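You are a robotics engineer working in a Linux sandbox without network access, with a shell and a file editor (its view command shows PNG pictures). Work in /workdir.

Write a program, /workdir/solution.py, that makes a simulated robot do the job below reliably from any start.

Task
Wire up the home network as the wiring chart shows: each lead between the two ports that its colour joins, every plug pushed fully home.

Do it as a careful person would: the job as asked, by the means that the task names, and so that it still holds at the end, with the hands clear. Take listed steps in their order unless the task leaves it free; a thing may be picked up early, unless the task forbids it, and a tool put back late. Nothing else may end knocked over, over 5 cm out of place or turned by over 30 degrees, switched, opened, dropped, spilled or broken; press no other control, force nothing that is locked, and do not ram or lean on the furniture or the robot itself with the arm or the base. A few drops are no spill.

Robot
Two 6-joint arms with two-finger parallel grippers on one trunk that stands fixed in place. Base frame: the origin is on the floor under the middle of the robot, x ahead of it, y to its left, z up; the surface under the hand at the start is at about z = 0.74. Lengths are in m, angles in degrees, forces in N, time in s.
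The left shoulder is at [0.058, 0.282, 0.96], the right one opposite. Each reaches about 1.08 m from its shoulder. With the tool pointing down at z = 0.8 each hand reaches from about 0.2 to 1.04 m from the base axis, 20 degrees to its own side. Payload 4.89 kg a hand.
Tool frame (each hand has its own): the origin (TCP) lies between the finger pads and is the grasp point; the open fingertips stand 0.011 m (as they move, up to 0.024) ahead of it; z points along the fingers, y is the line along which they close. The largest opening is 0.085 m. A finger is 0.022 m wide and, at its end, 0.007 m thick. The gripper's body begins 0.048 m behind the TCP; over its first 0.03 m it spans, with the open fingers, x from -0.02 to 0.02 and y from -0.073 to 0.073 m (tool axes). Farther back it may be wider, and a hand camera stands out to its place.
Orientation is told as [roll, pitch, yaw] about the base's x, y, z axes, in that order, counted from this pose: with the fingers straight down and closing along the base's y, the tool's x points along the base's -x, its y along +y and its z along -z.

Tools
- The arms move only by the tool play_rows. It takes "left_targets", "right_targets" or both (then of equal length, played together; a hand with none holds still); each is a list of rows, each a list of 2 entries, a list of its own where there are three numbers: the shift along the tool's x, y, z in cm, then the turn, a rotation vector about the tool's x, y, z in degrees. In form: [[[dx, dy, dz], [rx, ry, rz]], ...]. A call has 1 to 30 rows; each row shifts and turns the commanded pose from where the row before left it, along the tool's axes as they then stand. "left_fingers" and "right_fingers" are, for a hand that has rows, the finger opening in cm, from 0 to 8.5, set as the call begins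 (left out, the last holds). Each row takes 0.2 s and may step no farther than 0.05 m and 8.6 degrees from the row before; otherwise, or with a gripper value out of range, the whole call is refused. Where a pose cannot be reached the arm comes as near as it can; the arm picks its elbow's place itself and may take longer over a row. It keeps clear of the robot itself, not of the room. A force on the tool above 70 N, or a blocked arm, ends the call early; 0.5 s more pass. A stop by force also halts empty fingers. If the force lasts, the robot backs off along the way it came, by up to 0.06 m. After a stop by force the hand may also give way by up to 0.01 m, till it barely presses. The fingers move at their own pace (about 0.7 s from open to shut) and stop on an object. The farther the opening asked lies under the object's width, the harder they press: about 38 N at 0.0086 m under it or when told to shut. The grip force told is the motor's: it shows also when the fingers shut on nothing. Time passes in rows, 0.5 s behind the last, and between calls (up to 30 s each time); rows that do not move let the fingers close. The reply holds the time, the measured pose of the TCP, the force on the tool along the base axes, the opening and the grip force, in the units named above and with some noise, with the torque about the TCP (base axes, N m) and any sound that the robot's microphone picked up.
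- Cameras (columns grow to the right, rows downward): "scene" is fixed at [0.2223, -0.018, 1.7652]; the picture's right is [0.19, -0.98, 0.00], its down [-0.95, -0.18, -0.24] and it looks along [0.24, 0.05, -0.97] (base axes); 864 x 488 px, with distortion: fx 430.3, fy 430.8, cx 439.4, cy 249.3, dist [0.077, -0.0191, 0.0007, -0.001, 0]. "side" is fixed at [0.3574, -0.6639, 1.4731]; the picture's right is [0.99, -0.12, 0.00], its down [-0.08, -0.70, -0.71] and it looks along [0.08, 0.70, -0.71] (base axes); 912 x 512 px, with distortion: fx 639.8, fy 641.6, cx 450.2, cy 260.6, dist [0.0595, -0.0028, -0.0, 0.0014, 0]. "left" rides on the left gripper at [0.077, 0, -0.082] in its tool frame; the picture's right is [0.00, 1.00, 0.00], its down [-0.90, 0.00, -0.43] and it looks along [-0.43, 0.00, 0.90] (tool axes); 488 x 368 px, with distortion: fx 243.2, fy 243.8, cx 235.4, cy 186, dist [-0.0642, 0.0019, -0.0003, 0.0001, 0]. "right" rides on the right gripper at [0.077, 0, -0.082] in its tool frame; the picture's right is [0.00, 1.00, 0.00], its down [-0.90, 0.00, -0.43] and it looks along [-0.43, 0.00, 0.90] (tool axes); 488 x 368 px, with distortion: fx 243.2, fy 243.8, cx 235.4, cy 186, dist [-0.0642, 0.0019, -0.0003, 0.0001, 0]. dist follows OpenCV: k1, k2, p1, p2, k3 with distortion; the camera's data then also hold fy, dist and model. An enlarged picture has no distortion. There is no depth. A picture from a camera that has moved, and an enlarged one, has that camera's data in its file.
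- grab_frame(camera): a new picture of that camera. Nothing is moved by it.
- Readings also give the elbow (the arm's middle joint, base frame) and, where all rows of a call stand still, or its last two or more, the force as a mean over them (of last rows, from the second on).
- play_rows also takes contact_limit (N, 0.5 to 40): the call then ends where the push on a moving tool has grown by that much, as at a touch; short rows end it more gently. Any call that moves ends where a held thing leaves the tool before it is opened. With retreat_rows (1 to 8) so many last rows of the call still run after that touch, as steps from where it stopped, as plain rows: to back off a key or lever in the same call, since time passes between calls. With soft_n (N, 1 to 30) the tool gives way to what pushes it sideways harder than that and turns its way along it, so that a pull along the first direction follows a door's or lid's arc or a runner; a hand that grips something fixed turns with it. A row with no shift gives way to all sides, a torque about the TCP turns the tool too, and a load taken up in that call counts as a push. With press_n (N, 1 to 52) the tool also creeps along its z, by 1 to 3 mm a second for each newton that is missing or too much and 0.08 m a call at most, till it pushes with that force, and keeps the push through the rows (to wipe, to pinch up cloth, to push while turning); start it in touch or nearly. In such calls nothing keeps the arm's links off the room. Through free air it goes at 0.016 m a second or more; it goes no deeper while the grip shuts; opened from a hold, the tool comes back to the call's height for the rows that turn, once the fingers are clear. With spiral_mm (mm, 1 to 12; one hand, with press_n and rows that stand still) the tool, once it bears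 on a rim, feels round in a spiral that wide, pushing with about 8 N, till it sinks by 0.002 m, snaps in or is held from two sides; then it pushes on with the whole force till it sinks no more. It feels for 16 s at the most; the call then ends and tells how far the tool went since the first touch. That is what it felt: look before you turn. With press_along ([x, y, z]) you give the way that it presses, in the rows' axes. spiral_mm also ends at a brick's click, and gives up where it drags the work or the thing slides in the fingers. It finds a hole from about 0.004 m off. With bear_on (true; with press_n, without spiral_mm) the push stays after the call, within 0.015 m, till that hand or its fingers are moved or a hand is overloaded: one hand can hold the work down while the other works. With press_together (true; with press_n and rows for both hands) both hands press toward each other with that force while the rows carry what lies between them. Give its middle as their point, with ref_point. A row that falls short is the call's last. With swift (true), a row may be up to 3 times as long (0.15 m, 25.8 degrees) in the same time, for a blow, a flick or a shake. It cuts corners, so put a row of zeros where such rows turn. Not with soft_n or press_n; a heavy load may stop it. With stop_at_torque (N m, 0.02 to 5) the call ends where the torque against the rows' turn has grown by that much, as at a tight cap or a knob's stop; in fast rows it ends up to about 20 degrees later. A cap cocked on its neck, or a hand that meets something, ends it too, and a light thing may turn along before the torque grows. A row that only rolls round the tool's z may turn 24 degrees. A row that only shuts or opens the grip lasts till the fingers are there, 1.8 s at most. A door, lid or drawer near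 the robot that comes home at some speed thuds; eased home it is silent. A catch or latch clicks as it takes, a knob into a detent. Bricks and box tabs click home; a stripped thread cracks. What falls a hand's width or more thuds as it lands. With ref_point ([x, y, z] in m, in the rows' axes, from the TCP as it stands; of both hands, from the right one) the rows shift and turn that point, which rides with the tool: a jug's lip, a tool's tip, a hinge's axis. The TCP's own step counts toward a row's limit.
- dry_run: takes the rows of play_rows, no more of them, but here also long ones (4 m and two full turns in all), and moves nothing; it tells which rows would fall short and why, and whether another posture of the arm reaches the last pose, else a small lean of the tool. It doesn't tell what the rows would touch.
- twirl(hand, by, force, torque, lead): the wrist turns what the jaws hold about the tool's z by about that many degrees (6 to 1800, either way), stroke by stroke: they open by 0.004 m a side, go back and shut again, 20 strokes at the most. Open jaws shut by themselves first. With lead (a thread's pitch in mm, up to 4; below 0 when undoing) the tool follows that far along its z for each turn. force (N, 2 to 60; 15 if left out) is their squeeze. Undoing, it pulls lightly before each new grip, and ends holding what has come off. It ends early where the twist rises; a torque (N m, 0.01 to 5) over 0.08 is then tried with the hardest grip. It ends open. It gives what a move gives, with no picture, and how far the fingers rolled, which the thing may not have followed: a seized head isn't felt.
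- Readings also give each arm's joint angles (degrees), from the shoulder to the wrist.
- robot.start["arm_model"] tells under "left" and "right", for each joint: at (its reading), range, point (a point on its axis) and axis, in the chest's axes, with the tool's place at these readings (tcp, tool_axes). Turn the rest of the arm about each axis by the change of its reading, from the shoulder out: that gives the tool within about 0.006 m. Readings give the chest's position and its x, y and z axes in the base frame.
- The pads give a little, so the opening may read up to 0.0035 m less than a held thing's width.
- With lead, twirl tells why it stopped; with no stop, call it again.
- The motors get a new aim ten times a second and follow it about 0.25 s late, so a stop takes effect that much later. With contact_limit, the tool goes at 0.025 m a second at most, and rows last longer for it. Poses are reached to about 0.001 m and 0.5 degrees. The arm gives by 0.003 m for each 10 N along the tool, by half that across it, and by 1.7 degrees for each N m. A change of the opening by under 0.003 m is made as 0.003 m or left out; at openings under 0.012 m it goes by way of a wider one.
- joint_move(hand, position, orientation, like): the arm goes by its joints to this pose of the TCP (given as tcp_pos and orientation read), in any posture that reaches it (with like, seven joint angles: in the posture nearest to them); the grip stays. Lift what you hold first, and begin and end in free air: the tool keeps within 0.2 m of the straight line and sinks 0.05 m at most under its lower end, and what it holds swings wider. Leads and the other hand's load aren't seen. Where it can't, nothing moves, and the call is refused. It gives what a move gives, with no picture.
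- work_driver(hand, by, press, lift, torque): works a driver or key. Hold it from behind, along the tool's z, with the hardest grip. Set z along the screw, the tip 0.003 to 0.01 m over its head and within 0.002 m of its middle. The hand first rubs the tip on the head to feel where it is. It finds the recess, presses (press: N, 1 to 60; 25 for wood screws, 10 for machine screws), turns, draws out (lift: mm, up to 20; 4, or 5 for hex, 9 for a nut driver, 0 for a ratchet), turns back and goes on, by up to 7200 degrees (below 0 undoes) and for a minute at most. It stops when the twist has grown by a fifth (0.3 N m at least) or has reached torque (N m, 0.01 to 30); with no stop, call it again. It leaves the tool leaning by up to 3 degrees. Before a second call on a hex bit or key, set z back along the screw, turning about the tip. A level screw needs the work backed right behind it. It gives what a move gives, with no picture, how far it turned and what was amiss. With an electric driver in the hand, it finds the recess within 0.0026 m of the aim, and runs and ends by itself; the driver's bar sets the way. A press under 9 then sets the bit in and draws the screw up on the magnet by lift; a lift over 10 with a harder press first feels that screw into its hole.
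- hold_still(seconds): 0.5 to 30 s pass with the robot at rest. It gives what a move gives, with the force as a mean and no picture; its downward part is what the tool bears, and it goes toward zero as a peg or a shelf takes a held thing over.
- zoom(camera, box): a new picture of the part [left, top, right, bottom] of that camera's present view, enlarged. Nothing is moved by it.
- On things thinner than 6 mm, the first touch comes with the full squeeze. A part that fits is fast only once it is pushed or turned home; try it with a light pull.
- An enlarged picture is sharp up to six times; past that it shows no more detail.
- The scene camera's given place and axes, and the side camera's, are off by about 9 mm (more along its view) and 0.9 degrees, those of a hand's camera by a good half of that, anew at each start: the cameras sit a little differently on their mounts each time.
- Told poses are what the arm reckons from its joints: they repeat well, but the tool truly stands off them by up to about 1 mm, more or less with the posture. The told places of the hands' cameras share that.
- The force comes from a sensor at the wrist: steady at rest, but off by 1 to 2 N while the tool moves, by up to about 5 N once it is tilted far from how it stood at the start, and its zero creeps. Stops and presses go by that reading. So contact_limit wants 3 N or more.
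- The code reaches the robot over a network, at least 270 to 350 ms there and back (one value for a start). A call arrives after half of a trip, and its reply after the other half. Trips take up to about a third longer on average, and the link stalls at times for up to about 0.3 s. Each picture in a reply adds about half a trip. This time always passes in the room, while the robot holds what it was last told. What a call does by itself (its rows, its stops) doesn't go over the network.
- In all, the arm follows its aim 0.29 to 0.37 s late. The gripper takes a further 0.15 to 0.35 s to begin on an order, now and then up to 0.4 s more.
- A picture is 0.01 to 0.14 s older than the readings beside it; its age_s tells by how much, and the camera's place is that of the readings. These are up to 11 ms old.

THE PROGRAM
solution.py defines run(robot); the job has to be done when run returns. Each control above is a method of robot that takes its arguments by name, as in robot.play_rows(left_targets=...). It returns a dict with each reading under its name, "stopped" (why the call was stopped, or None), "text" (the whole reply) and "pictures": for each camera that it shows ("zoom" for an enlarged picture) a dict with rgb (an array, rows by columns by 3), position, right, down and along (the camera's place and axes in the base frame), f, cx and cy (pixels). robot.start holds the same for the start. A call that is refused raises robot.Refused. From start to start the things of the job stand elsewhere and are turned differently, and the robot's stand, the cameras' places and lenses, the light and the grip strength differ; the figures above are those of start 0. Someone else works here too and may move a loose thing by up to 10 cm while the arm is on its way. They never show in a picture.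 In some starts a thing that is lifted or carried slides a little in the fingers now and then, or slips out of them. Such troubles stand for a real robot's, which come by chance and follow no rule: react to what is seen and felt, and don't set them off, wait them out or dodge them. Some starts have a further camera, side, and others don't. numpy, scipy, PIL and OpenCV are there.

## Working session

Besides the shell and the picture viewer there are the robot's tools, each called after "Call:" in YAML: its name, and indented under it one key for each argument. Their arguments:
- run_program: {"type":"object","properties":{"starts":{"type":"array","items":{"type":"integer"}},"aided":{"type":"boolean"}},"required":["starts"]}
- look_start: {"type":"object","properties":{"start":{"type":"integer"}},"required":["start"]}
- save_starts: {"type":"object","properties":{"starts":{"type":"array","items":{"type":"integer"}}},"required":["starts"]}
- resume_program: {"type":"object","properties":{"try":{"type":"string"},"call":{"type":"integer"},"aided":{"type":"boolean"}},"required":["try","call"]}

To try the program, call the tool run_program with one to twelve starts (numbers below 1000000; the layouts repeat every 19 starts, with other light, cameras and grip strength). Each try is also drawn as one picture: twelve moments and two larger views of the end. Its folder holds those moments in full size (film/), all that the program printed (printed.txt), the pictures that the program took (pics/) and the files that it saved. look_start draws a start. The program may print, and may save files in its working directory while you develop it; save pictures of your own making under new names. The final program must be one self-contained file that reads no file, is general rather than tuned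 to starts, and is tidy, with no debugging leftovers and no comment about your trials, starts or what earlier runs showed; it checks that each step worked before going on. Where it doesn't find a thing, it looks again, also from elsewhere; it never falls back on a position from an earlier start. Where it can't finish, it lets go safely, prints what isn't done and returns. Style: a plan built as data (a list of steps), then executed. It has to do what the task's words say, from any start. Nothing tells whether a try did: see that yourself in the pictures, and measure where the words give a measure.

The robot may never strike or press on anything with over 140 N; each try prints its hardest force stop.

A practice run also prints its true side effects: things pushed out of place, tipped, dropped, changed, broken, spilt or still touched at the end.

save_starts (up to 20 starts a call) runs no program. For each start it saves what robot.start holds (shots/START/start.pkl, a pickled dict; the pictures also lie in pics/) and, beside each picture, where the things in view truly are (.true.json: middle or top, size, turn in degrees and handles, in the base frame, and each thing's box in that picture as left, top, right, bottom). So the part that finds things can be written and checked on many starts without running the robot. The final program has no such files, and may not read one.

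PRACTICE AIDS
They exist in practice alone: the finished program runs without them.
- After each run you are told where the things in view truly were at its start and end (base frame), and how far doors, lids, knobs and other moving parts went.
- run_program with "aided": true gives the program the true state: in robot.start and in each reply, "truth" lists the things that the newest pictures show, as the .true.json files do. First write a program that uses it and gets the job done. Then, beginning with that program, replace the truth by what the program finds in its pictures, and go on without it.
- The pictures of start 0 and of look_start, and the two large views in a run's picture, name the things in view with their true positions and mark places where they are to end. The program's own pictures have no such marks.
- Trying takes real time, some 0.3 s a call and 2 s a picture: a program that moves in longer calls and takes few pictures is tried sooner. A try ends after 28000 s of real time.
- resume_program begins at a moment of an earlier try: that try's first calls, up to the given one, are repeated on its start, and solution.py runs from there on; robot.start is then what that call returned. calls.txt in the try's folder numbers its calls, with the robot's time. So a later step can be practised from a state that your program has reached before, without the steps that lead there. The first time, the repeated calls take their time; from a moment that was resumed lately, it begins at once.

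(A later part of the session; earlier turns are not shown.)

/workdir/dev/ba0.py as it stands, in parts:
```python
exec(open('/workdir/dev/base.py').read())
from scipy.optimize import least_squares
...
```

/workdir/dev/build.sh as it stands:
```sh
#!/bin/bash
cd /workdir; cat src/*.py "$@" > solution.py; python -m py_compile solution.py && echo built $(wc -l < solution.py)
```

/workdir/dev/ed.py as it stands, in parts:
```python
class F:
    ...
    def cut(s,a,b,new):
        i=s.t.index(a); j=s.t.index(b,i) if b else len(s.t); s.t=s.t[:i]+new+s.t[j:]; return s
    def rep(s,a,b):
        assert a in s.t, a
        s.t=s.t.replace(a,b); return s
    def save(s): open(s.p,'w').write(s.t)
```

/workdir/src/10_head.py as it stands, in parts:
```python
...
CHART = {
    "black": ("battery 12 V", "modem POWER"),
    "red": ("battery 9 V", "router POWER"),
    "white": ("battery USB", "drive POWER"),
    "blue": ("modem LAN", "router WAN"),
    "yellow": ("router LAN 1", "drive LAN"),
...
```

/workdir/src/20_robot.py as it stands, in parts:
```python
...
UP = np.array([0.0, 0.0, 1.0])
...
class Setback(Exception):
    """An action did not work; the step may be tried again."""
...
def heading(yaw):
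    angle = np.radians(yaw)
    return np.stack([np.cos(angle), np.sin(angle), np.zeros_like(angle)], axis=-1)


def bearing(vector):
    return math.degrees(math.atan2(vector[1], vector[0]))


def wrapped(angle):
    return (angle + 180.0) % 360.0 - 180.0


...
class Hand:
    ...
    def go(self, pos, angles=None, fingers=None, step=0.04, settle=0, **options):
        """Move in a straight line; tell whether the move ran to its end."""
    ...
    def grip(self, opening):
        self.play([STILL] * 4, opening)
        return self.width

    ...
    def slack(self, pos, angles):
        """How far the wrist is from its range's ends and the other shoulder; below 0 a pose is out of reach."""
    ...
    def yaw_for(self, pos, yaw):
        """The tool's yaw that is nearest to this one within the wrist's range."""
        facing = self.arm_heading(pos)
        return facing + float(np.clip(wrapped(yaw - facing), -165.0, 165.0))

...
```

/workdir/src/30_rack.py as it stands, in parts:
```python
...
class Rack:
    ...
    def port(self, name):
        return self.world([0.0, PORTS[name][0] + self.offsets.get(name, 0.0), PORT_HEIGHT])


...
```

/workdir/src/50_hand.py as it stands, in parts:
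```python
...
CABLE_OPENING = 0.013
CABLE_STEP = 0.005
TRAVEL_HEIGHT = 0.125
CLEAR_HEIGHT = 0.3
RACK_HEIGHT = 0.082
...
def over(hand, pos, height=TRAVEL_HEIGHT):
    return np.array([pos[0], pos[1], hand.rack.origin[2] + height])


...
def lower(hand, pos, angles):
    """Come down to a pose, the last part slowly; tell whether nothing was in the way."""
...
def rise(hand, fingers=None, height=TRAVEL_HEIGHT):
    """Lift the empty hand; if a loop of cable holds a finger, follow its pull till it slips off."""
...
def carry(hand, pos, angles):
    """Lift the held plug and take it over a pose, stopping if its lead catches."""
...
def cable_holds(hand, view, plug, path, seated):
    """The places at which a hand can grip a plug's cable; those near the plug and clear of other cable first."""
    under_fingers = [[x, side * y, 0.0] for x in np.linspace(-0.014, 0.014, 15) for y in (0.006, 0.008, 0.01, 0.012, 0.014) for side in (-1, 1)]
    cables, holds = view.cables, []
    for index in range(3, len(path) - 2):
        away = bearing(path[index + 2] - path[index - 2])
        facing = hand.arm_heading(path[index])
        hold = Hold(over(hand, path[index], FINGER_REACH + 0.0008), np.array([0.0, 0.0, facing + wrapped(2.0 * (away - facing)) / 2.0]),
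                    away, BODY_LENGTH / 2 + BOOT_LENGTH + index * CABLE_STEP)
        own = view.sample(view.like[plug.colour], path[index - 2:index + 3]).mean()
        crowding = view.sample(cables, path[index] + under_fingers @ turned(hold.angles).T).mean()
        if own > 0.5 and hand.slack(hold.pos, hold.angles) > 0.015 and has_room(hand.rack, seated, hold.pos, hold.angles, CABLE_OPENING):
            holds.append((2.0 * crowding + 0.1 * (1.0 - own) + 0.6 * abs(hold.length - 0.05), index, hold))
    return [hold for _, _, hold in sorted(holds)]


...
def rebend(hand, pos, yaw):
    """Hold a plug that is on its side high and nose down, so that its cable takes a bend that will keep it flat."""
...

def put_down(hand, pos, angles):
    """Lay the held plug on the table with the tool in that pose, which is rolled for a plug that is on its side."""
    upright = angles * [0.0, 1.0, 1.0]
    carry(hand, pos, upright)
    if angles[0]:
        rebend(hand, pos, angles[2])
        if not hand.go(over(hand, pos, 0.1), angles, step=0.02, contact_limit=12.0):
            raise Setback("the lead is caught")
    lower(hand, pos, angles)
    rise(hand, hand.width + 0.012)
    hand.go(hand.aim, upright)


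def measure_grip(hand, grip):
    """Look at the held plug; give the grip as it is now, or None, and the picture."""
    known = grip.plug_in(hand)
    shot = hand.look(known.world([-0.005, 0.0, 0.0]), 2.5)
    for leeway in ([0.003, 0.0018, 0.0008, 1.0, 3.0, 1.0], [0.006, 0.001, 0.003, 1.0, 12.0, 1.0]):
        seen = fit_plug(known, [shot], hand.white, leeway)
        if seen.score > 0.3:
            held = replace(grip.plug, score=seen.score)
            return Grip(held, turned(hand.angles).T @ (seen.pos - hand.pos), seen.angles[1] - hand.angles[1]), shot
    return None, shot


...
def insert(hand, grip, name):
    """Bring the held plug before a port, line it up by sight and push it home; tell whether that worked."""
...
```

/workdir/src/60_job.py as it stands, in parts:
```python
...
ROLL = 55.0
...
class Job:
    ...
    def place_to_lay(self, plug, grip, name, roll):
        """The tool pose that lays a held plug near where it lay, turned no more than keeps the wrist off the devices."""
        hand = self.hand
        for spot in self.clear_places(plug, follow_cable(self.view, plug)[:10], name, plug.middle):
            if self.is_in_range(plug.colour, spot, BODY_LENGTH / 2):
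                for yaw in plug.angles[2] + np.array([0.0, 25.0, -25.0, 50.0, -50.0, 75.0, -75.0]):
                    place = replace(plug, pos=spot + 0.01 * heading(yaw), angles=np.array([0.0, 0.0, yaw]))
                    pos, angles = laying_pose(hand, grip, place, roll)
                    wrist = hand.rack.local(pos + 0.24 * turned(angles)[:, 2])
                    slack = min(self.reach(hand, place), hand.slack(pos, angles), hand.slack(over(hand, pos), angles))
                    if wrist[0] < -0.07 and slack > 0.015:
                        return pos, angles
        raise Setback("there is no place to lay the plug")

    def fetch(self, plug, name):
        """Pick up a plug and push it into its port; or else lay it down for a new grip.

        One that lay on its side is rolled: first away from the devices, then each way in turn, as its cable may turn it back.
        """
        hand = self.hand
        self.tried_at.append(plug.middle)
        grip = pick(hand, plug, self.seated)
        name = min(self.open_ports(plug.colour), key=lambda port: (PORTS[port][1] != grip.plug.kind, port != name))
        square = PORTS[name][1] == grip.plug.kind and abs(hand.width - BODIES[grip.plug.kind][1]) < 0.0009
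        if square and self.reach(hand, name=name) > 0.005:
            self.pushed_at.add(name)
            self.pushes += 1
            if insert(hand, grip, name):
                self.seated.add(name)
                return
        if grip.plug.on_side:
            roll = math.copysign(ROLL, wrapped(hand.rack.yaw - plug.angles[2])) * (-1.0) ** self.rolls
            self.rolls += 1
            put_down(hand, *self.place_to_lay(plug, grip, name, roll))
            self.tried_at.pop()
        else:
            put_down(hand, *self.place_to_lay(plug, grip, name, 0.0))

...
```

```bash
cd /workdir && cat dev/exp3.py dev/exp5.py dev/exp2.py dev/exp_common.py; cat src/20_robot.py
```

```text
def see(job,colour,name):
    p=job.choose_plug(colour,name); job.hand_for(p)
    try: p=examine(job.hand,p)
    except Setback: p=examine(job.hand,job.choose_plug(colour,name))
    print('SEE',_fmt(p)); return p
def body_roll(job,plug,roll):
    hand=job.hand
    grip=pick(hand,plug,job.seated)
    pos,angles=laying_pose(hand,grip,plug,roll)
    print('slack',round(hand.slack(pos,angles),3),'wrist',hand.rack.local(pos+0.24*turned(angles)[:,2]))
    hand.shift(0.008*UP,step=0.004)
    hand.go(pos+0.008*UP,angles,step=0.004,contact_limit=12.0)
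    lower(hand,pos,angles)
    hand.look(plug.middle,2.0)
    hand.grip(hand.width+0.012)
    hand.look(plug.middle,2.0)
    rise(hand); hand.go(hand.aim,angles*UP)
def boot_roll(job,plug,sign,first=25.0,last=60.0):
    hand=job.hand; yaw=hand.yaw_for(plug.middle,plug.angles[2])
    boot=plug.world([-BODY_LENGTH-0.013,0,0])
    def pose(roll,opening,gap):
        angles=np.array([roll,0.0,yaw]); axis=turned(angles)[:,2]
        pos=boot+(FINGER_REACH-0.006)*axis
        return pos+(off_table(hand,pos,angles,opening,gap)-pos)[2]/axis[2]*axis,angles
    pos,angles=pose(-sign*first,0.012,0.0003)
    hand.go(over(hand,pos),angles,fingers=0.012,settle=1)
    lower(hand,pos,angles)
    hand.look(boot,2.8)
    w=hand.grip(0.0); depth=FINGER_REACH-(hand.pos-boot)@turned(angles)[:,2]
    print('boot width',w,'depth',round(1000*depth,1),'z',hand.pos[2]-pos[2])
    hand.look(boot,2.8)
    reach=(hand.pos-boot)@turned(angles)[:,2]
    for roll in np.linspace(-sign*first,sign*last,4):
        angles=np.array([roll,0.0,yaw]); pos=off_table(hand,boot+reach*turned(angles)[:,2],angles,w+0.007,0.001)
        hand.go(pos+0.005*UP,angles,step=0.004,contact_limit=12.0)
    lower(hand,pos,angles)
    print('boot height',round(1000*((hand.pos-reach*turned(angles)[:,2])[2]-0.74),1),hand.angles,hand.width)
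    hand.look(boot,2.8)
    hand.grip(w+0.007)
    hand.look(boot,2.8)
    hand.shift(0.015*turned(angles)[:,2],step=0.003)
    rise(hand); hand.go(hand.aim,angles*UP)
def away(job,plug):
    return 1.0 if (turned([55.0,0,plug.angles[2]])[:,2]@heading(job.hand.rack.yaw))<0 else -1.0
def taut(job,plug,roll=0.0):
    rack=job.hand.rack
    anchor=rack.port(next(iter(job.seated.intersection(CHART[plug.colour]))))-0.04*heading(rack.yaw)
    best=None
    for hand in job.hands.values():
        for way in rack.yaw+180.0+np.arange(-75.0,76.0,5.0):
            spot=over(hand,anchor+0.44*heading(way),0.007)
            place=replace(plug,pos=spot,angles=np.array([0.0,0.0,way]))
            s=min(job.reach(hand,plug),job.reach(hand,place))
            if job.is_open(spot) and job.on_table(spot+0.03*heading(way)) and s>0.015:
                clutter=job.view.sample(job.view.cables,spot+np.array([[x,y,0] for x in np.linspace(-.03,.03,21) for y in np.linspace(-.03,.03,21)])).mean()
                c=clutter+0.0005*abs(wrapped(way-plug.angles[2]))
                if best is None or c<best[0]: best=(c,hand,way,place)
    _,hand,way,place=best
    print('taut',hand.side,way,place.pos)
    if hand is not job.hand:
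        job.use(hand); plug=examine(hand,plug)
    grip=pick(hand,plug,job.seated)
    pos,angles=laying_pose(hand,grip,place,0.0)
    carry(hand,pos-0.06*heading(way),angles)
    hand.go(over(hand,pos-0.05*heading(way),0.05),step=0.01,contact_limit=4.0)
    hand.shift(0.13*heading(way),step=0.002,contact_limit=3.0)
    print('length',np.linalg.norm((grip.plug_in(hand).pos-anchor)[:2]),hand.force,hand.stopped)
    hand.shift(-0.012*heading(way),step=0.004)
    lower(hand,np.r_[hand.aim[:2],pos[2]],angles)
    hand.look(grip.plug_in(hand).middle,2.0)
    hand.grip(hand.width+0.016)
    hand.look(grip.plug_in(hand).middle,2.0)
    rise(hand)
def hang_roll(job,plug,roll,name,height=0.22,pitch=40.0):
    hand=job.hand
    grip=pick(hand,plug,job.seated)
    pos,angles=job.place_to_lay(plug,grip,name,roll)
    print('place',pos,angles)
    top=over(hand,pos-0.08*heading(angles[2]),height)
    while pitch>0 and hand.slack(top,[0,pitch,angles[2]])<0.015: pitch-=10
    ok=hand.go(over(hand,hand.aim),step=0.02,contact_limit=6.0) and hand.go(top,[0.0,pitch,angles[2]],step=0.02,contact_limit=8.0)
    print('top',ok,pitch,hand.pos)
    hand.go(over(hand,pos,0.1),angles,step=0.02,contact_limit=12.0)
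    lower(hand,pos,angles)
    hand.look(grip.plug_in(hand).middle,1.5)
    hand.grip(hand.width+0.012)
    hand.look(grip.plug_in(hand).middle,1.5)
    rise(hand); hand.go(hand.aim,angles*UP)
def trial(job,colour,name,n=2):
    p=see(job,colour,name); s=away(job,p)
    for k in range(n):
        if not p.on_side: break
        try: hang_roll(job,p,55.0*s*(-1)**k,name)
        except Setback as e: print(e); job.let_go()
        p=see(job,colour,name)
def swing_trial(job,colour,name,flip=1.0,n=3,air=55.0,counter=0.0):
    for k in range(n+1):
        p=see(job,colour,name); hand=job.hand
        if not has_room(hand.rack,job.seated,*grasp_pose(hand,p)):
            job.drag(p,name); p=see(job,colour,name)
        grip=pick(hand,p,job.seated)
        print('WIDTH',hand.width,grip.plug.on_side)
        if not grip.plug.on_side or k==n: return
        turn=wrapped(hand.rack.yaw-p.angles[2])
        if k: turn=-80.0*math.copysign(1,last)
        last=turn; s=math.copysign(1,turn)*flip
        q=replace(p,angles=p.angles+[0,0,turn])
        pos,angles=job.place_to_lay(q,grip,name,55.0*s)
        print('place',pos,angles)
        hand.go(over(hand,hand.aim),step=0.02,contact_limit=6.0)
        ok=hand.go(over(hand,pos),[air*s,0.0,angles[2]],step=0.02,contact_limit=12.0)
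        hand.go(over(hand,pos,0.08),angles,step=0.02,contact_limit=12.0)
        lower(hand,pos,angles)
        hand.grip(hand.width+0.012)
        rise(hand); hand.go(hand.aim,angles*UP)
def stretch_trial(job,colour,name,n=2):
    for k in range(n+1):
        p=see(job,colour,name); hand=job.hand; rack=hand.rack
        if not has_room(rack,job.seated,*grasp_pose(hand,p)):
            job.drag(p,name); p=see(job,colour,name)
        grip=pick(hand,p,job.seated)
        print('WIDTH',hand.width,grip.plug.on_side)
        if not grip.plug.on_side or k==n: return
        anchor=rack.port(next(iter(job.seated.intersection(CHART[colour]))))-0.04*heading(rack.yaw)
        way=bearing(p.middle-anchor); s=math.copysign(1,wrapped(rack.yaw-way))*(-1)**k
        pos,angles=job.place_to_lay(replace(p,angles=np.array([0,0,way])),grip,name,55.0*s)
        way=bearing(pos-anchor); d=np.linalg.norm((pos-anchor)[:2])
        for dist,pitch in ((0.3,30.0),(0.3,15.0),(0.25,30.0),(0.35,15.0),(0.3,0.0),(0.22,0.0)):
            top=anchor+dist*heading(way)+math.sqrt(0.55**2-dist**2)*UP; a=[0.0,pitch,hand.yaw_for(top,way)]
            low=anchor+0.78*(top-anchor)
            if min(hand.slack(top,a),hand.slack(low,a))>0.01: break
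        print('place',pos,angles,'top',top,a,hand.slack(top,a))
        hand.go(over(hand,hand.aim),step=0.02,contact_limit=6.0)
        ok=hand.go(low,a,step=0.02,contact_limit=7.0)
        if ok: hand.go(top,step=0.002,contact_limit=3.0)
        print('length',np.linalg.norm(hand.pos-anchor),hand.force,hand.stopped)
        hand.go(over(hand,pos,0.1),angles,step=0.02,contact_limit=12.0)
        lower(hand,pos,angles)
        hand.grip(hand.width+0.012)
        rise(hand); hand.go(hand.aim,angles*UP)

def run(robot):
    job=resumed(_Spy(robot),'left',['router LAN 1'])
    print(job.execute([("connect","yellow","drive LAN")]),sorted(job.seated))
LIMIT=1500

def run(robot):
    job=resumed(_Spy(robot),'left',SEATED45)
    try:
        job.execute([("connect","white","battery USB")])
    except SystemError: print('limit')
    print('seated',sorted(job.seated))
LIMIT=2400

SEATED45=['router LAN 1','drive LAN','router WAN','modem LAN','drive POWER']
def see(job,plug=None):
    if plug is None: plug=job.choose_plug('white','battery USB')
    try: p=examine(job.hand,plug)
    except Setback:
        p=examine(job.hand,job.choose_plug('white','battery USB'))
    print('SEE',_fmt(p)); return p
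def topple(hand,plug,side,far=0.03,press=4.0):
    pos,angles,_=grasp_pose(hand,plug); angles=angles*UP
    pos=plug.middle+(plug.section[1]/2+FINGER_REACH)*UP
    left=heading(plug.angles[2]+90.0)*side
    pos=pos-0.003*left
    hand.go(over(hand,pos),angles,fingers=0.0,settle=1); hand.reckon()
    if hand.go(pos+0.008*UP,step=0.005,contact_limit=4.0):
        hand.go(over(hand,pos,0.006+FINGER_REACH),step=0.001,contact_limit=3.0)
    z0=hand.pos[2]-0.74-FINGER_REACH
    hand.shift(far*left,step=0.001,press_n=press); hand.rest()
    print('topple',side,'z',round(z0*1000,1),'->',round((hand.pos[2]-0.74-FINGER_REACH)*1000,1),hand.force)
    hand.look(hand.pos-0.03*UP,2.8)
    rise(hand)
def roll_here(job,plug,roll,ahead=0.0):
    hand=job.hand
    grip=pick(hand,plug,job.seated)
    angles=np.array([roll,0.0,hand.aim_angles[2]])
    front=grip.plug_in(hand).pos+ahead*heading(plug.angles[2])
    pos=over(hand,front,0.009)-turned(angles)@grip.offset
    pos=off_table(hand,pos,angles,hand.width+0.012,0.002)
    print('slack',round(hand.slack(pos,angles),3),'plug height',round(1000*((pos+turned(angles)@grip.offset)[2]-0.74),1))
    hand.shift(0.008*UP,step=0.004)
    ok=hand.go(pos+0.008*UP,angles,step=0.004,contact_limit=6.0)
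    ok2=lower(hand,pos,angles)
    print('rolled',ok,ok2,hand.angles.round(1),hand.width)
    hand.look(front,2.0)
    hand.grip(hand.width+0.012)
    hand.look(front,2.0)
    rise(hand)

# ---------------------------------------------------------------- arms and cameras

TOOL_DOWN = np.diag([-1.0, 1.0, -1.0])
CAMERA_AT = np.array([0.077, 0.0, -0.082])
CAMERA_TILT = 25.5
FINGERTIP_SLOPE = 0.17
CAMERA_AXES = Rotation.from_euler("y", -CAMERA_TILT, degrees=True).as_matrix() @ np.array(
    [[0.0, -1.0, 0.0], [1.0, 0.0, 0.0], [0.0, 0.0, 1.0]])
UP = np.array([0.0, 0.0, 1.0])
STILL = [[0.0, 0.0, 0.0], [0.0, 0.0, 0.0]]


class Setback(Exception):
    """An action did not work; the step may be tried again."""


def turned(angles):
    """The rotation matrix of [roll, pitch, yaw]."""
    return Rotation.from_euler("xyz", angles, degrees=True).as_matrix()


def heading(yaw):
    angle = np.radians(yaw)
    return np.stack([np.cos(angle), np.sin(angle), np.zeros_like(angle)], axis=-1)


def bearing(vector):
    return math.degrees(math.atan2(vector[1], vector[0]))


def wrapped(angle):
    return (angle + 180.0) % 360.0 - 180.0


@dataclass
class Shot:
    """A picture without distortion, and the camera that took it."""
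    rgb: np.ndarray
    origin: np.ndarray
    axes: np.ndarray
    focal: float
    centre: np.ndarray

    def remounted(self, mount):
        """The same picture with the camera shifted and turned on its mount."""
        return replace(self, origin=self.origin + self.axes @ mount[:3],
                       axes=self.axes @ Rotation.from_rotvec(mount[3:]).as_matrix())

    def without_fingers(self):
        """The part of the picture that lies above the fingertips."""
        return replace(self, rgb=self.rgb[:int(self.centre[1] + FINGERTIP_SLOPE * self.focal)])

    def project(self, points):
        local = (points - self.origin) @ self.axes
        return self.centre + self.focal * local[..., :2] / np.maximum(local[..., 2:], 1e-3)

    def holds(self, pixels, margin=1.0):
        size = np.array(self.rgb.shape[1::-1])
        return np.all((pixels > margin) & (pixels < size - 1 - margin), axis=-1)

    def sample(self, grid):
        """The colours at a grid of points, and which of them are in view."""
        pixels = self.project(grid).astype(np.float32)
        return cv2.remap(self.rgb, pixels, None, cv2.INTER_LINEAR, borderMode=cv2.BORDER_REPLICATE), self.holds(pixels)


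class Hand:
    """One arm: its readings, the pose that it was last told, and its camera."""

    def __init__(self, robot, side):
        self.robot, self.side = robot, side
        self.sign = 1.0 if side == "left" else -1.0
        self.base = np.array(robot.start["arm_model"][side]["point"][0][:2])
        self.shoulder_z = robot.start["chest position"][2]
        self.lens = robot.start["pictures"][side]
        self.mount, self.rack, self.white = np.zeros(6), None, np.ones(3)
        self.angles = np.zeros(3)
        self.read(robot.start)
        self.rest()

    def read(self, reply):
        self.pos = np.array(reply[self.side + "_tcp_pos"])
        self.angles = self.angles + wrapped(np.array(reply[self.side + "_orientation"]) - self.angles)
        self.force = np.array(reply[self.side + "_ft_force"])
        self.width = reply[self.side + "_gripper_width"]
        self.squeeze = reply[self.side + "_finger_force"]
        self.heard = str(reply.get("heard", ""))
        self.stopped = reply["stopped"]

    def rest(self):
        """Take the measured pose as the commanded one, as the robot does after a stop."""
        self.aim, self.aim_angles = self.pos.copy(), self.angles.copy()

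    def reckon(self):
        """Take the measured place as the commanded one, since long moves leave the two a little apart."""
        self.aim = self.pos.copy()

    @property
    def axes(self):
        return turned(self.angles) @ TOOL_DOWN

    def play(self, rows, fingers=None, **options):
        options[self.side + "_targets"] = rows
        if fingers is not None:
            options[self.side + "_fingers"] = 100.0 * fingers
        try:
            reply = self.robot.play_rows(**options)
        except self.robot.Refused as refusal:
            self.rest()
            raise Setback(f"a move was refused: {refusal}") from refusal
        self.angles = self.aim_angles.copy()
        self.read(reply)
        if self.stopped or "out of reach" in reply["text"]:
            self.stopped = self.stopped or "out of reach"
            self.rest()
        return not self.stopped

    def go(self, pos, angles=None, fingers=None, step=0.04, settle=0, **options):
        """Move in a straight line; tell whether the move ran to its end."""
        start = np.r_[self.aim, self.aim_angles]
        change = np.r_[pos, self.aim_angles if angles is None else angles] - start
        count = max(1, math.ceil(max(np.linalg.norm(change[:3]) / step, np.abs(change[3:]).sum() / 8.0) - 1e-6))
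        poses = start + np.outer(np.minimum(np.arange(count + settle + 1) / count, 1.0), change)
        frames = turned(poses[:, 3:]) @ TOOL_DOWN
        rows = [[(100.0 * frames[i].T @ (poses[i + 1, :3] - poses[i, :3])).tolist(),
                 Rotation.from_matrix(frames[i].T @ frames[i + 1]).as_rotvec(degrees=True).tolist()]
                for i in range(count + settle)]
        chunk = min(30, math.ceil(150.0 * count / max(abs(change[5]), 1.0)))
        for first in range(0, len(rows), chunk):
            last = min(first + chunk, len(rows))
            self.aim, self.aim_angles = poses[last, :3], poses[last, 3:]
            if not self.play(rows[first:last], fingers, **options):
                return False
        return True

    def travel(self, pos, angles, **options):
        """Move like go, but round the space that is too near to the shoulder."""
        middle, turn = (self.aim + pos) / 2, (self.aim_angles + angles) / 2
        outward = np.r_[middle[:2] - self.base, 0.0]
        if np.linalg.norm(outward) < 0.4 and self.slack(middle, turn) < 0.015:
            if not self.go(middle + 0.06 * outward / np.linalg.norm(outward), turn, **options):
                return False
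        return self.go(pos, angles, **options)

    def shift(self, by, **options):
        return self.go(self.aim + by, **options)

    def trim(self, pos, angles, lead):
        """Step on by lead towards a pose, taking out what the measured pose is off to the sides."""
        miss = pos - self.pos
        along = lead / np.linalg.norm(lead)
        lean = np.asarray(angles) - self.angles
        self.go(self.aim + miss - 0.3 * (miss - (miss @ along) * along), self.aim_angles + 0.5 * lean * (np.abs(lean) > 0.3), step=0.002)

    def grip(self, opening):
        self.play([STILL] * 4, opening)
        return self.width

    def arm_heading(self, wrist):
        offset = np.asarray(wrist)[:2] - self.base
        aside = math.asin(min(1.0, 0.134 / np.linalg.norm(offset)))
        return bearing(offset) + self.sign * math.degrees(aside)

    def slack(self, pos, angles):
        """How far the wrist is from its range's ends and the other shoulder; below 0 a pose is out of reach."""
        along = -turned(angles)[:, 2]
        wrist = pos - 0.242 * along
        facing = self.arm_heading(wrist)
        link = np.cross(along, heading(facing + 90.0))
        joint = wrist - 0.1 * link / np.linalg.norm(link)
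        span = math.hypot((joint[:2] - self.base) @ heading(facing)[:2], joint[2] - self.shoulder_z)
        apart = np.linalg.norm(wrist[:2] - self.base * [1.0, -1.0])
        return min(span - 0.17, 0.79 - span, 0.01 * (168.0 - abs(angles[2] - facing)), 0.25 * (apart - 0.21))

    def yaw_for(self, pos, yaw):
        """The tool's yaw that is nearest to this one within the wrist's range."""
        facing = self.arm_heading(pos)
        return facing + float(np.clip(wrapped(yaw - facing), -165.0, 165.0))

    def look(self, target, zoom):
        """An enlarged picture around a point."""
        lens = self.lens
        local = (self.axes @ CAMERA_AXES).T @ (target - self.pos - self.axes @ CAMERA_AT) - self.mount[:3]
        slope = local[:2] / local[2]
        middle = np.array([lens["cx"], lens["cy"]]) + lens["f"] * slope * (1.0 + lens["dist"][0] * min(slope @ slope, 1.5))
        size = np.array(lens["rgb"].shape[1::-1], float)
        half = size / (2.0 * zoom)
        middle = np.clip(middle, half, size - half)
        box = [int(round(value)) for value in (*(middle - half), *(middle + half))]
        picture = self.robot.zoom(camera=self.side, box=box)["pictures"]["zoom"]
        axes = Rotation.from_matrix(np.array([picture["right"], picture["down"], picture["along"]]).T).as_matrix()
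        shot = Shot(picture["rgb"].astype(np.float32), np.array(picture["position"]), axes,
                    picture["f"], np.array([picture["cx"], picture["cy"]]))
        return shot.remounted(self.mount)


def view_pose(target, distance, tilt, yaw, pitch=None):
    """The tool pose from which the camera sees a point, tilted from the vertical by so much."""
    angles = np.array([0.0, CAMERA_TILT - tilt if pitch is None else pitch, yaw])
    sight = math.sin(math.radians(tilt)) * heading(yaw) - math.cos(math.radians(tilt)) * UP
    return target - distance * sight - turned(angles) @ TOOL_DOWN @ CAMERA_AT, angles
```

```bash
cd /workdir && cat dev/log.sh; ls -dt */ | head -5; ls -t tries 2>/dev/null | head -20; ls -t runs 2>/dev/null | head -20
```

```text
#!/bin/bash
# compact view of a run's log
for d in "$@"; do echo "== $d"; grep -v -E 'loose_plugs|   port \[|calibrate_camera| start$' /workdir/runs/$d/out.txt | sed -E 's/  +/ /g; s/\[ /[/g; s/ c[0-9]+ p/ p/' | cut -c1-${W:-150}; done
runs/
__pycache__/
dev/
view/
src_031/
042_start45
041_start77
040_start77
039_start77
038_start66
037_start66
036_start45
033_start77
035_start45
034_start77
031_start66
032_start77
031_start112
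031_start61
031_start62
031_start63
031_start64
031_start65
031_start67
031_start69
```

```bash
cd /workdir && cat dev/hooks.py dev/ed.py dev/state_031_77.py
```

```text
# ================= dev hooks
import pickle as _pk, time as _time, os as _os, builtins as _b, traceback as _tb
np.set_printoptions(precision=4,suppress=True,linewidth=200)
_OUT=None; _S=dict(n=0,t=0.0,truth=[],depth=0,calls=0,t0=_time.time())
def say(*a):
    global _OUT
    if _OUT is None: _OUT=open('out.txt','w'); _os.makedirs('shots',exist_ok=True)
    _b.print(f"[{_S['t']:5.0f} c{_S['calls']} p{_S['n']}]"+' '*_S['depth'],*a,file=_OUT,flush=True)
def print(*a): say('PRINT',*a); _b.print(*a)
class _Spy:
    def __init__(s,r): s._r=r; s.start=r.start
    def __getattr__(s,k):
        f=getattr(s._r,k)
        if k=='Refused': return f
        def g(**kw):
            if _S['t']>LIMIT: raise SystemError('dev time limit')
            rep=f(**kw); _S['calls']+=1
            if rep.get('t') is not None: _S['t']=rep['t']
            if k=='zoom': _S['truth']=[d for d in rep.get('truth',[]) if 'plug' in d['name']]
            h=rep.get('heard'); _S['text']=' | '.join(l for l in rep.get('text','').split('\n') if ': ' not in l[:24])[:500]
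            if h and str(h)!='snap': say('  heard',h)
            if rep.get('stopped') and 'as much as was asked' not in rep['stopped']: say('  STOP',rep['stopped'][:150])
            if 'out of reach' in rep.get('text',''): say('  REACH',[l for l in rep['text'].split('\n') if 'out of reach' in l][0][:200])
            return rep
        return g
def _fmt(v):
    if isinstance(v,Plug): return f"<{v.colour} {v.kind} {(v.middle*1000).round(1)} {v.angles.round(1)} s{v.score:.2f}>"
    if isinstance(v,Grip): return f"<grip {(v.offset*1000).round(2)} p{v.pitch:.1f} roll{v.plug.angles[0]:.0f}>"
    if isinstance(v,Hand): return v.side
    if isinstance(v,Hold): return f'<hold {(v.pos[:2]*1000).round()} away {v.away:.0f} len {v.length:.3f}>'
    if isinstance(v,np.ndarray): return str(v.round(3))
    if isinstance(v,(Job,Shot,set,Rack)): return ''
    if isinstance(v,(list,tuple)): return '('+' '.join(_fmt(x) for x in v)+')'
    if isinstance(v,float): return f"{v:.4f}"
    return str(v)
def _true(p):
    c=[d for d in _S['truth'] if d['name'].startswith(p.colour)]
    if not c: return 'no truth'
    ahead={'lan':0.0115,'barrel':0.0133,'usb':0.0135}[p.kind]
    m=p.world([-ahead,0,0]); d=min(c,key=lambda d:np.linalg.norm(np.array(d['centre'])-m))
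    return f"err {((m-np.array(d['centre']))*1000).round(1)} yaw {wrapped(p.angles[2]-d['yaw']-90):.1f} tilt {d['tilt']}"
def _wrap(owner,name,extra=None):
    f=owner[name] if isinstance(owner,dict) else getattr(owner,name)
    def g(*a,**k):
        _S['depth']+=1
        try: r=f(*a,**k)
        except Setback as e:
            _S['depth']-=1; say(name,*[_fmt(x) for x in a],'SETBACK',e); raise
        _S['depth']-=1
        say(name,*[_fmt(x) for x in a if not isinstance(x,(Plug,Grip))],'->',_fmt(r),extra(a,r) if extra else '')
        return r
    if isinstance(owner,dict): owner[name]=g
    else: setattr(owner,name,g)
_look=Hand.look
def _look2(self,target,zoom):
    s=_look(self,target,zoom); _S['n']+=1
    if _OUT is None: say('start')
    _pk.dump(dict(shot={**vars(s),'rgb':s.rgb.astype('u1')},truth=_S['truth'],pos=self.pos,angles=self.angles,width=self.width,white=self.white,side=self.side,
                  rack=vars(self.rack) if self.rack else None,target=target,by=_tb.extract_stack(limit=2)[0].name),open(f"shots/{_S['n']:03d}.pkl",'wb'))
    return s
Hand.look=_look2
_fit=fit_plug
def fit_plug(plug,shots,*a,**k):
    r=_fit(plug,shots,*a,**k)
    _pk.dump((_S['n'],vars(plug),vars(r)),open('fits.pkl','ab'))
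    _S['fit']=(plug,r)
    return r
_play=Hand.play
def _play2(self,rows,fingers=None,**o):
    r=_play(self,rows,fingers,**o)
    if _S.get('trace'): say('    .',(self.pos*1000).round(1),self.angles.round(1),self.force.round(1),self.width)
    elif self.stopped: say('    stop at',(self.pos*1000).round(1),self.force.round(1),'w',self.width)
    return r
Hand.play=_play2
_push=push_home
def push_home(hand,grip,port):
    rec=[((port-grip.plug_in(hand).pos)*1000,hand.force.copy())]; old=Hand.play
    def p(self,*a,**k):
        r=old(self,*a,**k); d=(port-grip.plug_in(self).pos)*1000; rec.append((d,self.force.copy())); return r
    Hand.play=p
    try: return _push(hand,grip,port)
    finally:
        Hand.play=old
        say('  push dy,dz',rec[0][0][1:].round(1),rec[-1][0][1:].round(1),'gap:force',' '.join(f"{d[0]:.1f}:{-f[0]:.0f}" for d,f in rec))
_moves_for=Job.moves_for
def _mf(self,plug):
    r=_moves_for(self,plug)
    if r[0]!=self.fetch: say('  moves',[m.__name__ for m in r])
    return r
Job.moves_for=_mf
_reckon=Hand.reckon
def _rk(self):
    e=(self.pos-self.aim)*1000
    if np.abs(e).max()>2.5: say('  drift',e.round(1))
    _reckon(self)
Hand.reckon=_rk
_grip=Hand.grip
def _grip2(self,o):
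    w=_grip(self,o)
    if _tb.extract_stack(limit=2)[0].name=='tug': say('  cable width',w,'z',round((self.pos[2]-self.rack.origin[2])*1000,1))
    return w
Hand.grip=_grip2
_G=globals()
_wrap(_G,'examine',lambda a,r:_true(r))
_wrap(_G,'pick',lambda a,r:f"w {a[0].width} z {(a[0].pos[2]-a[0].rack.origin[2])*1000:.1f} s{_S['fit'][1].score:.2f} "+_true(_S['fit'][1]))
_wrap(_G,'measure_grip',lambda a,r:f"s{_S['fit'][1].score:.2f} moved {((_S['fit'][1].pos-_S['fit'][0].pos)*1000).round(1)} {(_S['fit'][1].angles-_S['fit'][0].angles).round(1)} "+_true(_S['fit'][1]))
_wrap(_G,'feel_for_port',lambda a,r:f"{(a[0].pos*1000).round(1)} {a[0].force} "+_S['text'])
for _n in ('tug','slide','put_down','insert','press_again','plug_afresh','rebend'): _wrap(_G,_n)
_wrap(_G,'plug_in_port',lambda a,r:'' if r is None else f'gap {-1000*a[0].rack.local(r.pos)[0]:.1f}')
_loc=locate_port
def locate_port(shot,rack,name,middle,*a,**k):
    r=_loc(shot,rack,name,middle,*a,**k)
    if _tb.extract_stack(limit=2)[0].name=='insert': say('  port',None if r is None else ((r-middle)*1000).round(1))
    if _tb.extract_stack(limit=2)[0].name=='insert' and name in MISAIM and name not in _S:
        _S[name]=1; r=(middle if r is None else r)+0.001*np.array(MISAIM[name])
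    return r
MISAIM={}; LIMIT=2600
_wrap(Job,'calibrate_camera',lambda a,r:f"{a[0].hand.rack.origin} {a[0].hand.rack.yaw:.2f} {a[0].hand.white}")
for _n in ('loose_plugs','wiring_plan','next_to_clear'): _wrap(Job,_n)
_run=run
def run(robot):
    try: _run(_Spy(robot))
    except SystemError: print('dev time limit')
    except BaseException:
        say(_tb.format_exc()); raise
    finally: say('END real',round(_time.time()-_S['t0']))
class F:
    def __init__(s,p): s.p='/workdir/'+p; s.t=open(s.p).read()
    def cut(s,a,b,new):
        i=s.t.index(a); j=s.t.index(b,i) if b else len(s.t); s.t=s.t[:i]+new+s.t[j:]; return s
    def rep(s,a,b):
        assert a in s.t, a
        s.t=s.t.replace(a,b); return s
    def save(s): open(s.p,'w').write(s.t)

STATE={'right': {'mount': [-0.001486225383852577, -0.00021309704788245032, 0.001830436243646359, -0.001816741912924498, -0.00015655572704130526, -0.004718600262719228], 'origin': [0.6580442750089012, 0.010278180358790663, 0.7403179087172954], 'yaw': 0.05557670674123274, 'offsets': {'modem POWER': -7.7323522987365715e-25, 'modem LAN': -0.0002320003145651742, 'battery 12 V': -0.00015624844710592083, 'battery 9 V': -0.00011024181640671005, 'battery USB': 7.736432328275926e-05, 'router POWER': -0.00015687019853444388, 'router WAN': 0.0001798934383338203, 'router LAN 1': 0.00013589472616234606, 'router LAN 2': 0.0001272597026673295, 'drive POWER': -4.652432960642583e-05, 'drive LAN': 0.0001810432320873998}, 'white': [0.9892473220825195, 1.0107526779174805, 1.0], 'lens': {'f': 243.2, 'cx': 235.4, 'cy': 186.0, 'dist': [-0.0642, 0.0019, -0.0003, 0.0001, 0]}, 'point': [[0.06, -0.42, 0.0]]}, 'left': {'mount': [0.002780881877033494, 0.0017531847442149038, 0.006530035186697924, 0.0053072643540773845, 0.010534486961068585, 0.0035538437072938885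], 'origin': [0.657215111529034, 0.0111507108209272, 0.7395947504230242], 'yaw': 0.010980456691967906, 'offsets': {'modem POWER': -0.0003194995167873206, 'modem LAN': -0.0002507758767548948, 'battery 12 V': -0.00017930765976716532, 'battery 9 V': -0.00012205412183797063, 'battery USB': 2.232186605037118e-05, 'router POWER': -0.0001507441712961391, 'router WAN': 0.00019606959157119098, 'router LAN 1': 0.00016174890688743524, 'router LAN 2': 0.0003285122737371061, 'drive POWER': 0.0003154382472749533, 'drive LAN': 0.0}, 'white': [0.9590793251991272, 1.0127878189086914, 1.0281330347061157], 'lens': {'f': 243.2, 'cx': 235.4, 'cy': 186.0, 'dist': [-0.0642, 0.0019, -0.0003, 0.0001, 0]}, 'point': [[0.06, 0.42, 0.0]]}}
def resumed(robot,side,seated):
    class P:
        start={**robot.start,'arm_model':{s:{'point':STATE[s]['point']} for s in STATE},'chest position':[0,0,0.96],
               'pictures':{s:{**STATE[s]['lens'],'rgb':np.zeros((368,488,3))} for s in STATE}}
        def __getattr__(s,k): return getattr(robot,k)
    job=Job(P())
    for s,h in job.hands.items():
        d=STATE[s]; h.mount=np.array(d['mount']); h.white=np.array(d['white']); h.rack=Rack(np.array(d['origin']),d['yaw'],d['offsets'])
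    job.hand=max(job.hands.values(),key=lambda h:h.pos[0]); job.seated=set(seated); job.pushed_at=set(seated)
    return job
```

```bash
cd /workdir && W=200 dev/log.sh 041_start77 042_start45; W=170 dev/log.sh 040_start77 | head -70
```

```text
== 041_start77
[316 p6] examine right -> <yellow lan [568.6 228.4 747.8] [88.6 -0. 92.6] s0.87> no truth
[316 p6] PRINT SEE <yellow lan [568.6 228.4 747.8] [88.6 -0. 92.6] s0.87>
[330 p7] pick right -> <grip [14.74 0. -18.93] p-0.1 roll90> w 0.0127 z 26.6 s0.77 no truth
[330 p7] PRINT WIDTH 0.0127 True
[330 p7] PRINT place [0.5232 0.2232 0.772 ] [-55. 0.1241 98.5469] top [0.5564 0.1097 1.2904] [0.0, 0.0, 106.30524709591532] -0.049047842207540326
[360 p7] stop at [564.9 91.2 1244.6] [0. -2.1 -3.5] w 0.0127
[360 p7] PRINT length 0.49996257836132935 [0. -2.1 -3.5] stopped in row 9 (right hand): the force on the tool changed by as much as was asked; the commanded pose now lies on the row's line, as far alo
[414 p13] examine right -> <yellow lan [584.3 223.7 746.8] [-1.5 -0. 113.9] s0.87> no truth
[414 p13] PRINT SEE <yellow lan [584.3 223.7 746.8] [-1.5 -0. 113.9] s0.87>
[426 p14] pick right -> <grip [14.34 0. -17.62] p-0.9 roll0> w 0.0151 z 24.6 s0.79 no truth
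[426 p14] PRINT WIDTH 0.0151 False
== 042_start45
[1131 p6] examine right -> <white usb [292.8 61.3 748.2] [96.4 0. 14.2] s0.99> no truth
[1131 p6] PRINT SEE <white usb [292.8 61.3 748.2] [96.4 0. 14.2] s0.99>
[1146 p7] pick right -> <grip [13.93 -0. -18.46] p0.0 roll90> w 0.0099 z 26.9 s0.60 no truth
[1146 p7] PRINT WIDTH 0.0099 True
[1146 p7] PRINT place [0.3282 0.0253 0.7701] [-55. -0.0392 134.1065] top [0.3578 -0.0053 1.2466] [0.0, 30.0, 134.03980344057211] 0.04753144325027508
[1175 p7] stop at [377.7 -25.5 1204.1] [-0.5 -2.1 -2.9] w 0.0099
[1175 p7] PRINT length 0.498864641004629 [-0.5 -2.1 -2.9] stopped in row 9 (right hand): the force on the tool changed by as much as was asked; the commanded pose now lies on the row's line, as far al
[1193 p7] REACH right hand out of reach, approached as far as the arm can: row 8 (row 8: the arm would meet the robot's body; short by 0.005 m and 0.0 degrees)
[1193 p7] stop at [328.9 26.5 807.4] [-2.9 2.7 0.4] w 0.0099
[1225 p13] examine right -> <white usb [308.6 105.3 748.8] [2.8 0.1 24.3] s0.70> no truth
[1225 p13] PRINT SEE <white usb [308.6 105.3 748.8] [2.8 0.1 24.3] s0.70>
[1239 p14] pick right -> <grip [13.15 -0. -18.27] p-0.1 roll0> w 0.0196 z 27.5 s0.63 no truth
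[1239 p14] PRINT WIDTH 0.0196 False
== 040_start77
[316 p6] examine right -> <yellow lan [568.6 228.4 747.8] [88.8 -0. 92.5] s0.87> no truth
[316 p6] PRINT SEE <yellow lan [568.6 228.4 747.8] [88.8 -0. 92.5] s0.87>
[330 p7] pick right -> <grip [14.78 0. -19.13] p-0.1 roll90> w 0.0127 z 26.8 s0.77 no truth
[330 p7] PRINT WIDTH 0.0127 True
[330 p7] PRINT place [0.5227 0.2566 0.772 ] [-55. 0.129 50.0556]
[375 p13] examine right -> <yellow lan [582. 241.7 747.8] [88.7 -0. 89.4] s0.89> no truth
[375 p13] PRINT SEE <yellow lan [582. 241.7 747.8] [88.7 -0. 89.4] s0.89>
[388 p14] pick right -> <grip [14.89 -0. -18.28] p-0.4 roll90> w 0.0132 z 26.0 s0.91 no truth
[388 p14] PRINT WIDTH 0.0132 True
[388 p14] PRINT place [0.5374 0.1636 0.7722] [55. 0.3688 204.6575]
[396 p14] REACH right hand out of reach, approached as far as the arm can: row 11 (row 11: joint 3 at its end (1 is at the shoulder); short by 0.002 m and 6.0 degrees)
[396 p14] stop at [559.5 203.5 864. ] [1.4 0.7 -0.2] w 0.0132
[397 p14] REACH right hand out of reach, approached as far as the arm can: row 1 (row 1: joint 3 at its end (1 is at the shoulder); short by 0.002 m and 3.0 degrees)
[397 p14] stop at [557.4 200.6 862.4] [1.3 0.6 -0.3] w 0.0132
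[399 p14] REACH right hand out of reach, approached as far as the arm can: row 2 (row 2: joint 3 at its end (1 is at the shoulder); short by 0.004 m and 4.0 degrees)
[399 p14] stop at [555.4 197.3 857.7] [1.1 0.8 -0.4] w 0.0132
[402 p14] heard thud
[433 p20] examine right -> <yellow lan [546.4 216. 747.8] [88.4 -0. 117. ] s0.89> no truth
[433 p20] PRINT SEE <yellow lan [546.4 216. 747.8] [88.4 -0. 117. ] s0.89>
[446 p21] pick right -> <grip [14.13 -0. -19.58] p-0.4 roll90> w 0.0132 z 27.3 s0.78 no truth
[446 p21] PRINT WIDTH 0.0132 True
[446 p21] PRINT place [0.515 0.1905 0.7722] [-55. 0.3837 36.9895]
[492 p27] examine right -> <yellow lan [549.9 189.6 746.8] [14.1 -0. 82.9] s0.83> no truth
[492 p27] PRINT SEE <yellow lan [549.9 189.6 746.8] [14.1 -0. 82.9] s0.83>
[504 p28] pick right -> <grip [15.53 0. -17.6 ] p-0.7 roll0> w 0.0149 z 24.5 s0.72 no truth
[504 p28] PRINT WIDTH 0.0149 False
```

```bash
cd /workdir && cp -r src src_042 && cat > /tmp/e1.py <<'EOF'
import sys; sys.path.insert(0,'/workdir/dev')
from ed import F
F('src/50_hand.py').cut('def put_down(hand, pos, angles):','def measure_grip(','''def straighten(hand, pos, anchor):
    """Lift a plug that is on its side till its lead hangs straight from the seated end, which takes out its kinks."""
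    yaw = bearing(pos - anchor)
    for out, pitch in ((0.3, 30.0), (0.3, 15.0), (0.25, 30.0), (0.35, 15.0), (0.3, 0.0), (0.22, 0.0)):
        way = out * heading(yaw) + math.sqrt(TAUT_LENGTH ** 2 - out ** 2) * UP
        angles = [0.0, pitch, hand.yaw_for(anchor + way, yaw)]
        if min(hand.slack(anchor + share * way, angles) for share in (0.84, 1.0)) > 0.01:
            break
    if hand.go(anchor + 0.84 * way, angles, step=0.02, contact_limit=7.0):
        hand.go(anchor + way, step=0.002, contact_limit=3.0)


def put_down(hand, pos, angles, anchor=None):
    """Lay the held plug on the table with the tool in that pose, which is rolled for a plug that is on its side."""
    upright = angles * [0.0, 1.0, 1.0]
    carry(hand, pos, upright)
    if angles[0]:
        if anchor is None:
            rebend(hand, pos, angles[2])
        else:
            straighten(hand, pos, anchor)
        if not hand.go(over(hand, pos, 0.1), angles, step=0.02, contact_limit=12.0):
            raise Setback("the lead is caught")
    lower(hand, pos, angles)
    rise(hand, hand.width + 0.012)
    hand.go(hand.aim, upright)


''').rep('''CABLE_STEP = 0.005
''','''CABLE_STEP = 0.005
TAUT_LENGTH = 0.51
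''').rep('''    under_fingers = [[x, side * y, 0.0] for x in np.linspace(-0.014, 0.014, 15) for y in (0.006, 0.008, 0.01, 0.012, 0.014) for side in (-1, 1)]
''','''    under_fingers = [[x, side * y, 0.0] for x in np.linspace(-0.014, 0.014, 15) for y in np.linspace(0.006, 0.014, 5) for side in (-1, 1)]
''').save()
F('src/60_job.py').cut('    def fetch(self, plug, name):','        hand = self.hand\n        self.tried_at.append(plug.middle)','''    def lay_flat(self, plug, grip, name):
        """Roll a held plug that lay on its side: first away from the devices, then each way in turn.

        Its cable may turn it back, so from the second time on a lead with a seated end is straightened first.
        """
        rack, anchor = self.hand.rack, None
        ends = self.seated.intersection(CHART[plug.colour])
        if ends and self.rolls:
            anchor = rack.port(ends.pop()) - 0.04 * heading(rack.yaw)
            plug = replace(plug, angles=np.r_[plug.angles[:2], bearing(plug.middle - anchor)])
        roll = math.copysign(ROLL, wrapped(rack.yaw - plug.angles[2])) * (-1.0) ** (self.rolls - (anchor is not None))
        self.rolls += 1
        put_down(self.hand, *self.place_to_lay(plug, grip, name, roll), anchor)

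    def fetch(self, plug, name):
        """Pick up a plug and push it into its port; or else lay it down for a new grip."""
''').rep('''            roll = math.copysign(ROLL, wrapped(hand.rack.yaw - plug.angles[2])) * (-1.0) ** self.rolls
            self.rolls += 1
            put_down(hand, *self.place_to_lay(plug, grip, name, roll))
''','''            self.lay_flat(plug, grip, name)
''').save()
F('dev/hooks.py').rep("'plug_afresh','rebend'","'plug_afresh','rebend','straighten'").save()
EOF
python /tmp/e1.py && grep -n "def middle" -A4 src/40_plugs.py && W=170 dev/log.sh 039_start77 | head -60
```

```text
21:    def middle(self):
22-        return self.world([-BODY_LENGTH / 2, 0.0, 0.0])
23-
24-    @property
25-    def on_side(self):
== 039_start77
[316 p6] examine right -> <yellow lan [568.7 228.2 747.8] [87.2 -0. 92.8] s0.87> no truth
[330 p7] pick right -> <grip [15.31 -0. -18.93] p-0.3 roll90> w 0.0127 z 26.6 s0.78 no truth
[344 p7] rebend right [0.523 0.224 0.772] 92.7800 -> None 
[365 p7] put_down right [0.523 0.224 0.772] [-55. 0.306 92.78 ] -> None 
[386 p13] examine right -> <yellow lan [610.4 218.7 747.8] [88.5 0. 87.9] s0.85> no truth
[386 p13] moves ['drag', 'tug']
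[399 p13] stop at [613.6 217.9 778.8] [0. 0.3 1.1] w 0.0
[413 p13] slide right [0.613 0.219 0.779] [0. 0. 0.056] [-0.047 -0. -0. ] -> None 
[433 p19] examine right -> <yellow lan [569.9 216. 747.8] [88.6 -0. 103.4] s0.85> no truth
[446 p20] pick right -> <grip [13.77 -0. -17.85] p-0.5 roll90> w 0.0132 z 25.6 s0.75 no truth
[464 p20] rebend right [0.432 0.175 0.772] 28.4071 -> None 
[486 p20] put_down right [0.432 0.175 0.772] [55. 0.528 28.407] -> None 
[505 p26] examine right -> <yellow lan [418.6 198.9 747.8] [65.8 0. 44.1] s0.81> no truth
[505 p26] moves ['part']
[515 p26] stop at [418.9 198.3 782.3] [-0.3 0.1 0.1] w 0.0
[529 p26] slide right [0.419 0.199 0.779] [0. 0. 44.121] [0.022 0.045 0. ] -> None 
[549 p32] examine right -> <yellow lan [421.3 203.6 746.8] [-10.2 -0. 45.3] s0.75> no truth
[562 p33] pick right -> <grip [14.36 0. -18.67] p-0.0 roll90> w 0.0132 z 25.3 s0.61 no truth
[577 p33] rebend right [0.494 0.208 0.772] 45.3130 -> None 
[598 p33] put_down right [0.494 0.208 0.772] [-55. 0.013 45.313] -> None 
[618 p39] examine right -> <yellow lan [520.8 204.9 746.8] [-16.7 -0. 15.8] s0.74> no truth
[618 p39] moves ['tug', 'fetch']
[634 p40] cable width 0.0032 z 24.9
[648 p40] tug right yellow <hold [488. 110.] away -80 len 0.123> [0.491 -0.012 0.782] [0. 0. 82.305] -> None 
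[667 p46] examine right -> <yellow lan [551.1 91.6 746.8] [-11.2 -0. 9.1] s0.46> no truth
[667 p46] moves ['tug', 'fetch']
[684 p47] cable width 0.0027 z 24.2
[697 p47] tug right yellow <hold [508. 66.] away -94 len 0.058> [0.475 -0.018 0.782] [0. 0. 54.975] -> None 
[716 p53] examine right -> <yellow lan [603.9 -28.2 746.8] [-15.8 -0. -45.7] s0.79> no truth
[716 p53] moves ['drag', 'tug']
[727 p53] stop at [607. -27.3 783.2] [-0.4 -0.3 1.2] w 0.0
[738 p53] slide right [0.607 -0.028 0.777] [0. 0. 0.056] [-0.04 -0. -0. ] -> None 
[757 p59] examine right -> <yellow lan [600.6 -27.6 747.8] [62.7 -0. -51.3] s0.81> no truth
[757 p59] moves ['drag', 'tug']
[768 p59] stop at [603.6 -27.4 783.1] [-0.6 -0.1 1.2] w 0.0
[780 p59] slide right [0.604 -0.028 0.779] [0. 0. 0.056] [-0.037 -0. -0. ] -> None 
[798 p65] examine right -> <yellow lan [598.4 -26.6 746.8] [-15.2 -0. -52.1] s0.73> no truth
[798 p65] moves ['drag', 'tug']
[814 p66] cable width 0.0032 z 25.5
[827 p66] tug right yellow <hold [556. -1.] away -150 len 0.058> [0.471 0.004 0.782] [0. 0. -13.376] -> None 
[827 p66] PRINT connect yellow, drive LAN: the plug is not in yet
[827 p66] PRINT connect yellow, drive LAN: the plug is not in yet
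[827 p66] PRINT connect yellow, drive LAN: the plug is not in yet
[827 p66] PRINT connect yellow, drive LAN: the plug is not in yet
[827 p66] PRINT connect yellow, drive LAN: the plug is not in yet
[827 p66] PRINT connect yellow, drive LAN: the plug is not in yet
[827 p66] PRINT connect yellow, drive LAN: the plug is not in yet
[827 p66] PRINT connect yellow, drive LAN: the plug is not in yet
[827 p66] PRINT [('connect', 'yellow', 'drive LAN')] ['router LAN 1']
```

```bash
cd /workdir && dev/build.sh dev/hooks.py dev/state_031_77.py dev/exp5.py
```

```text
built 1762
```

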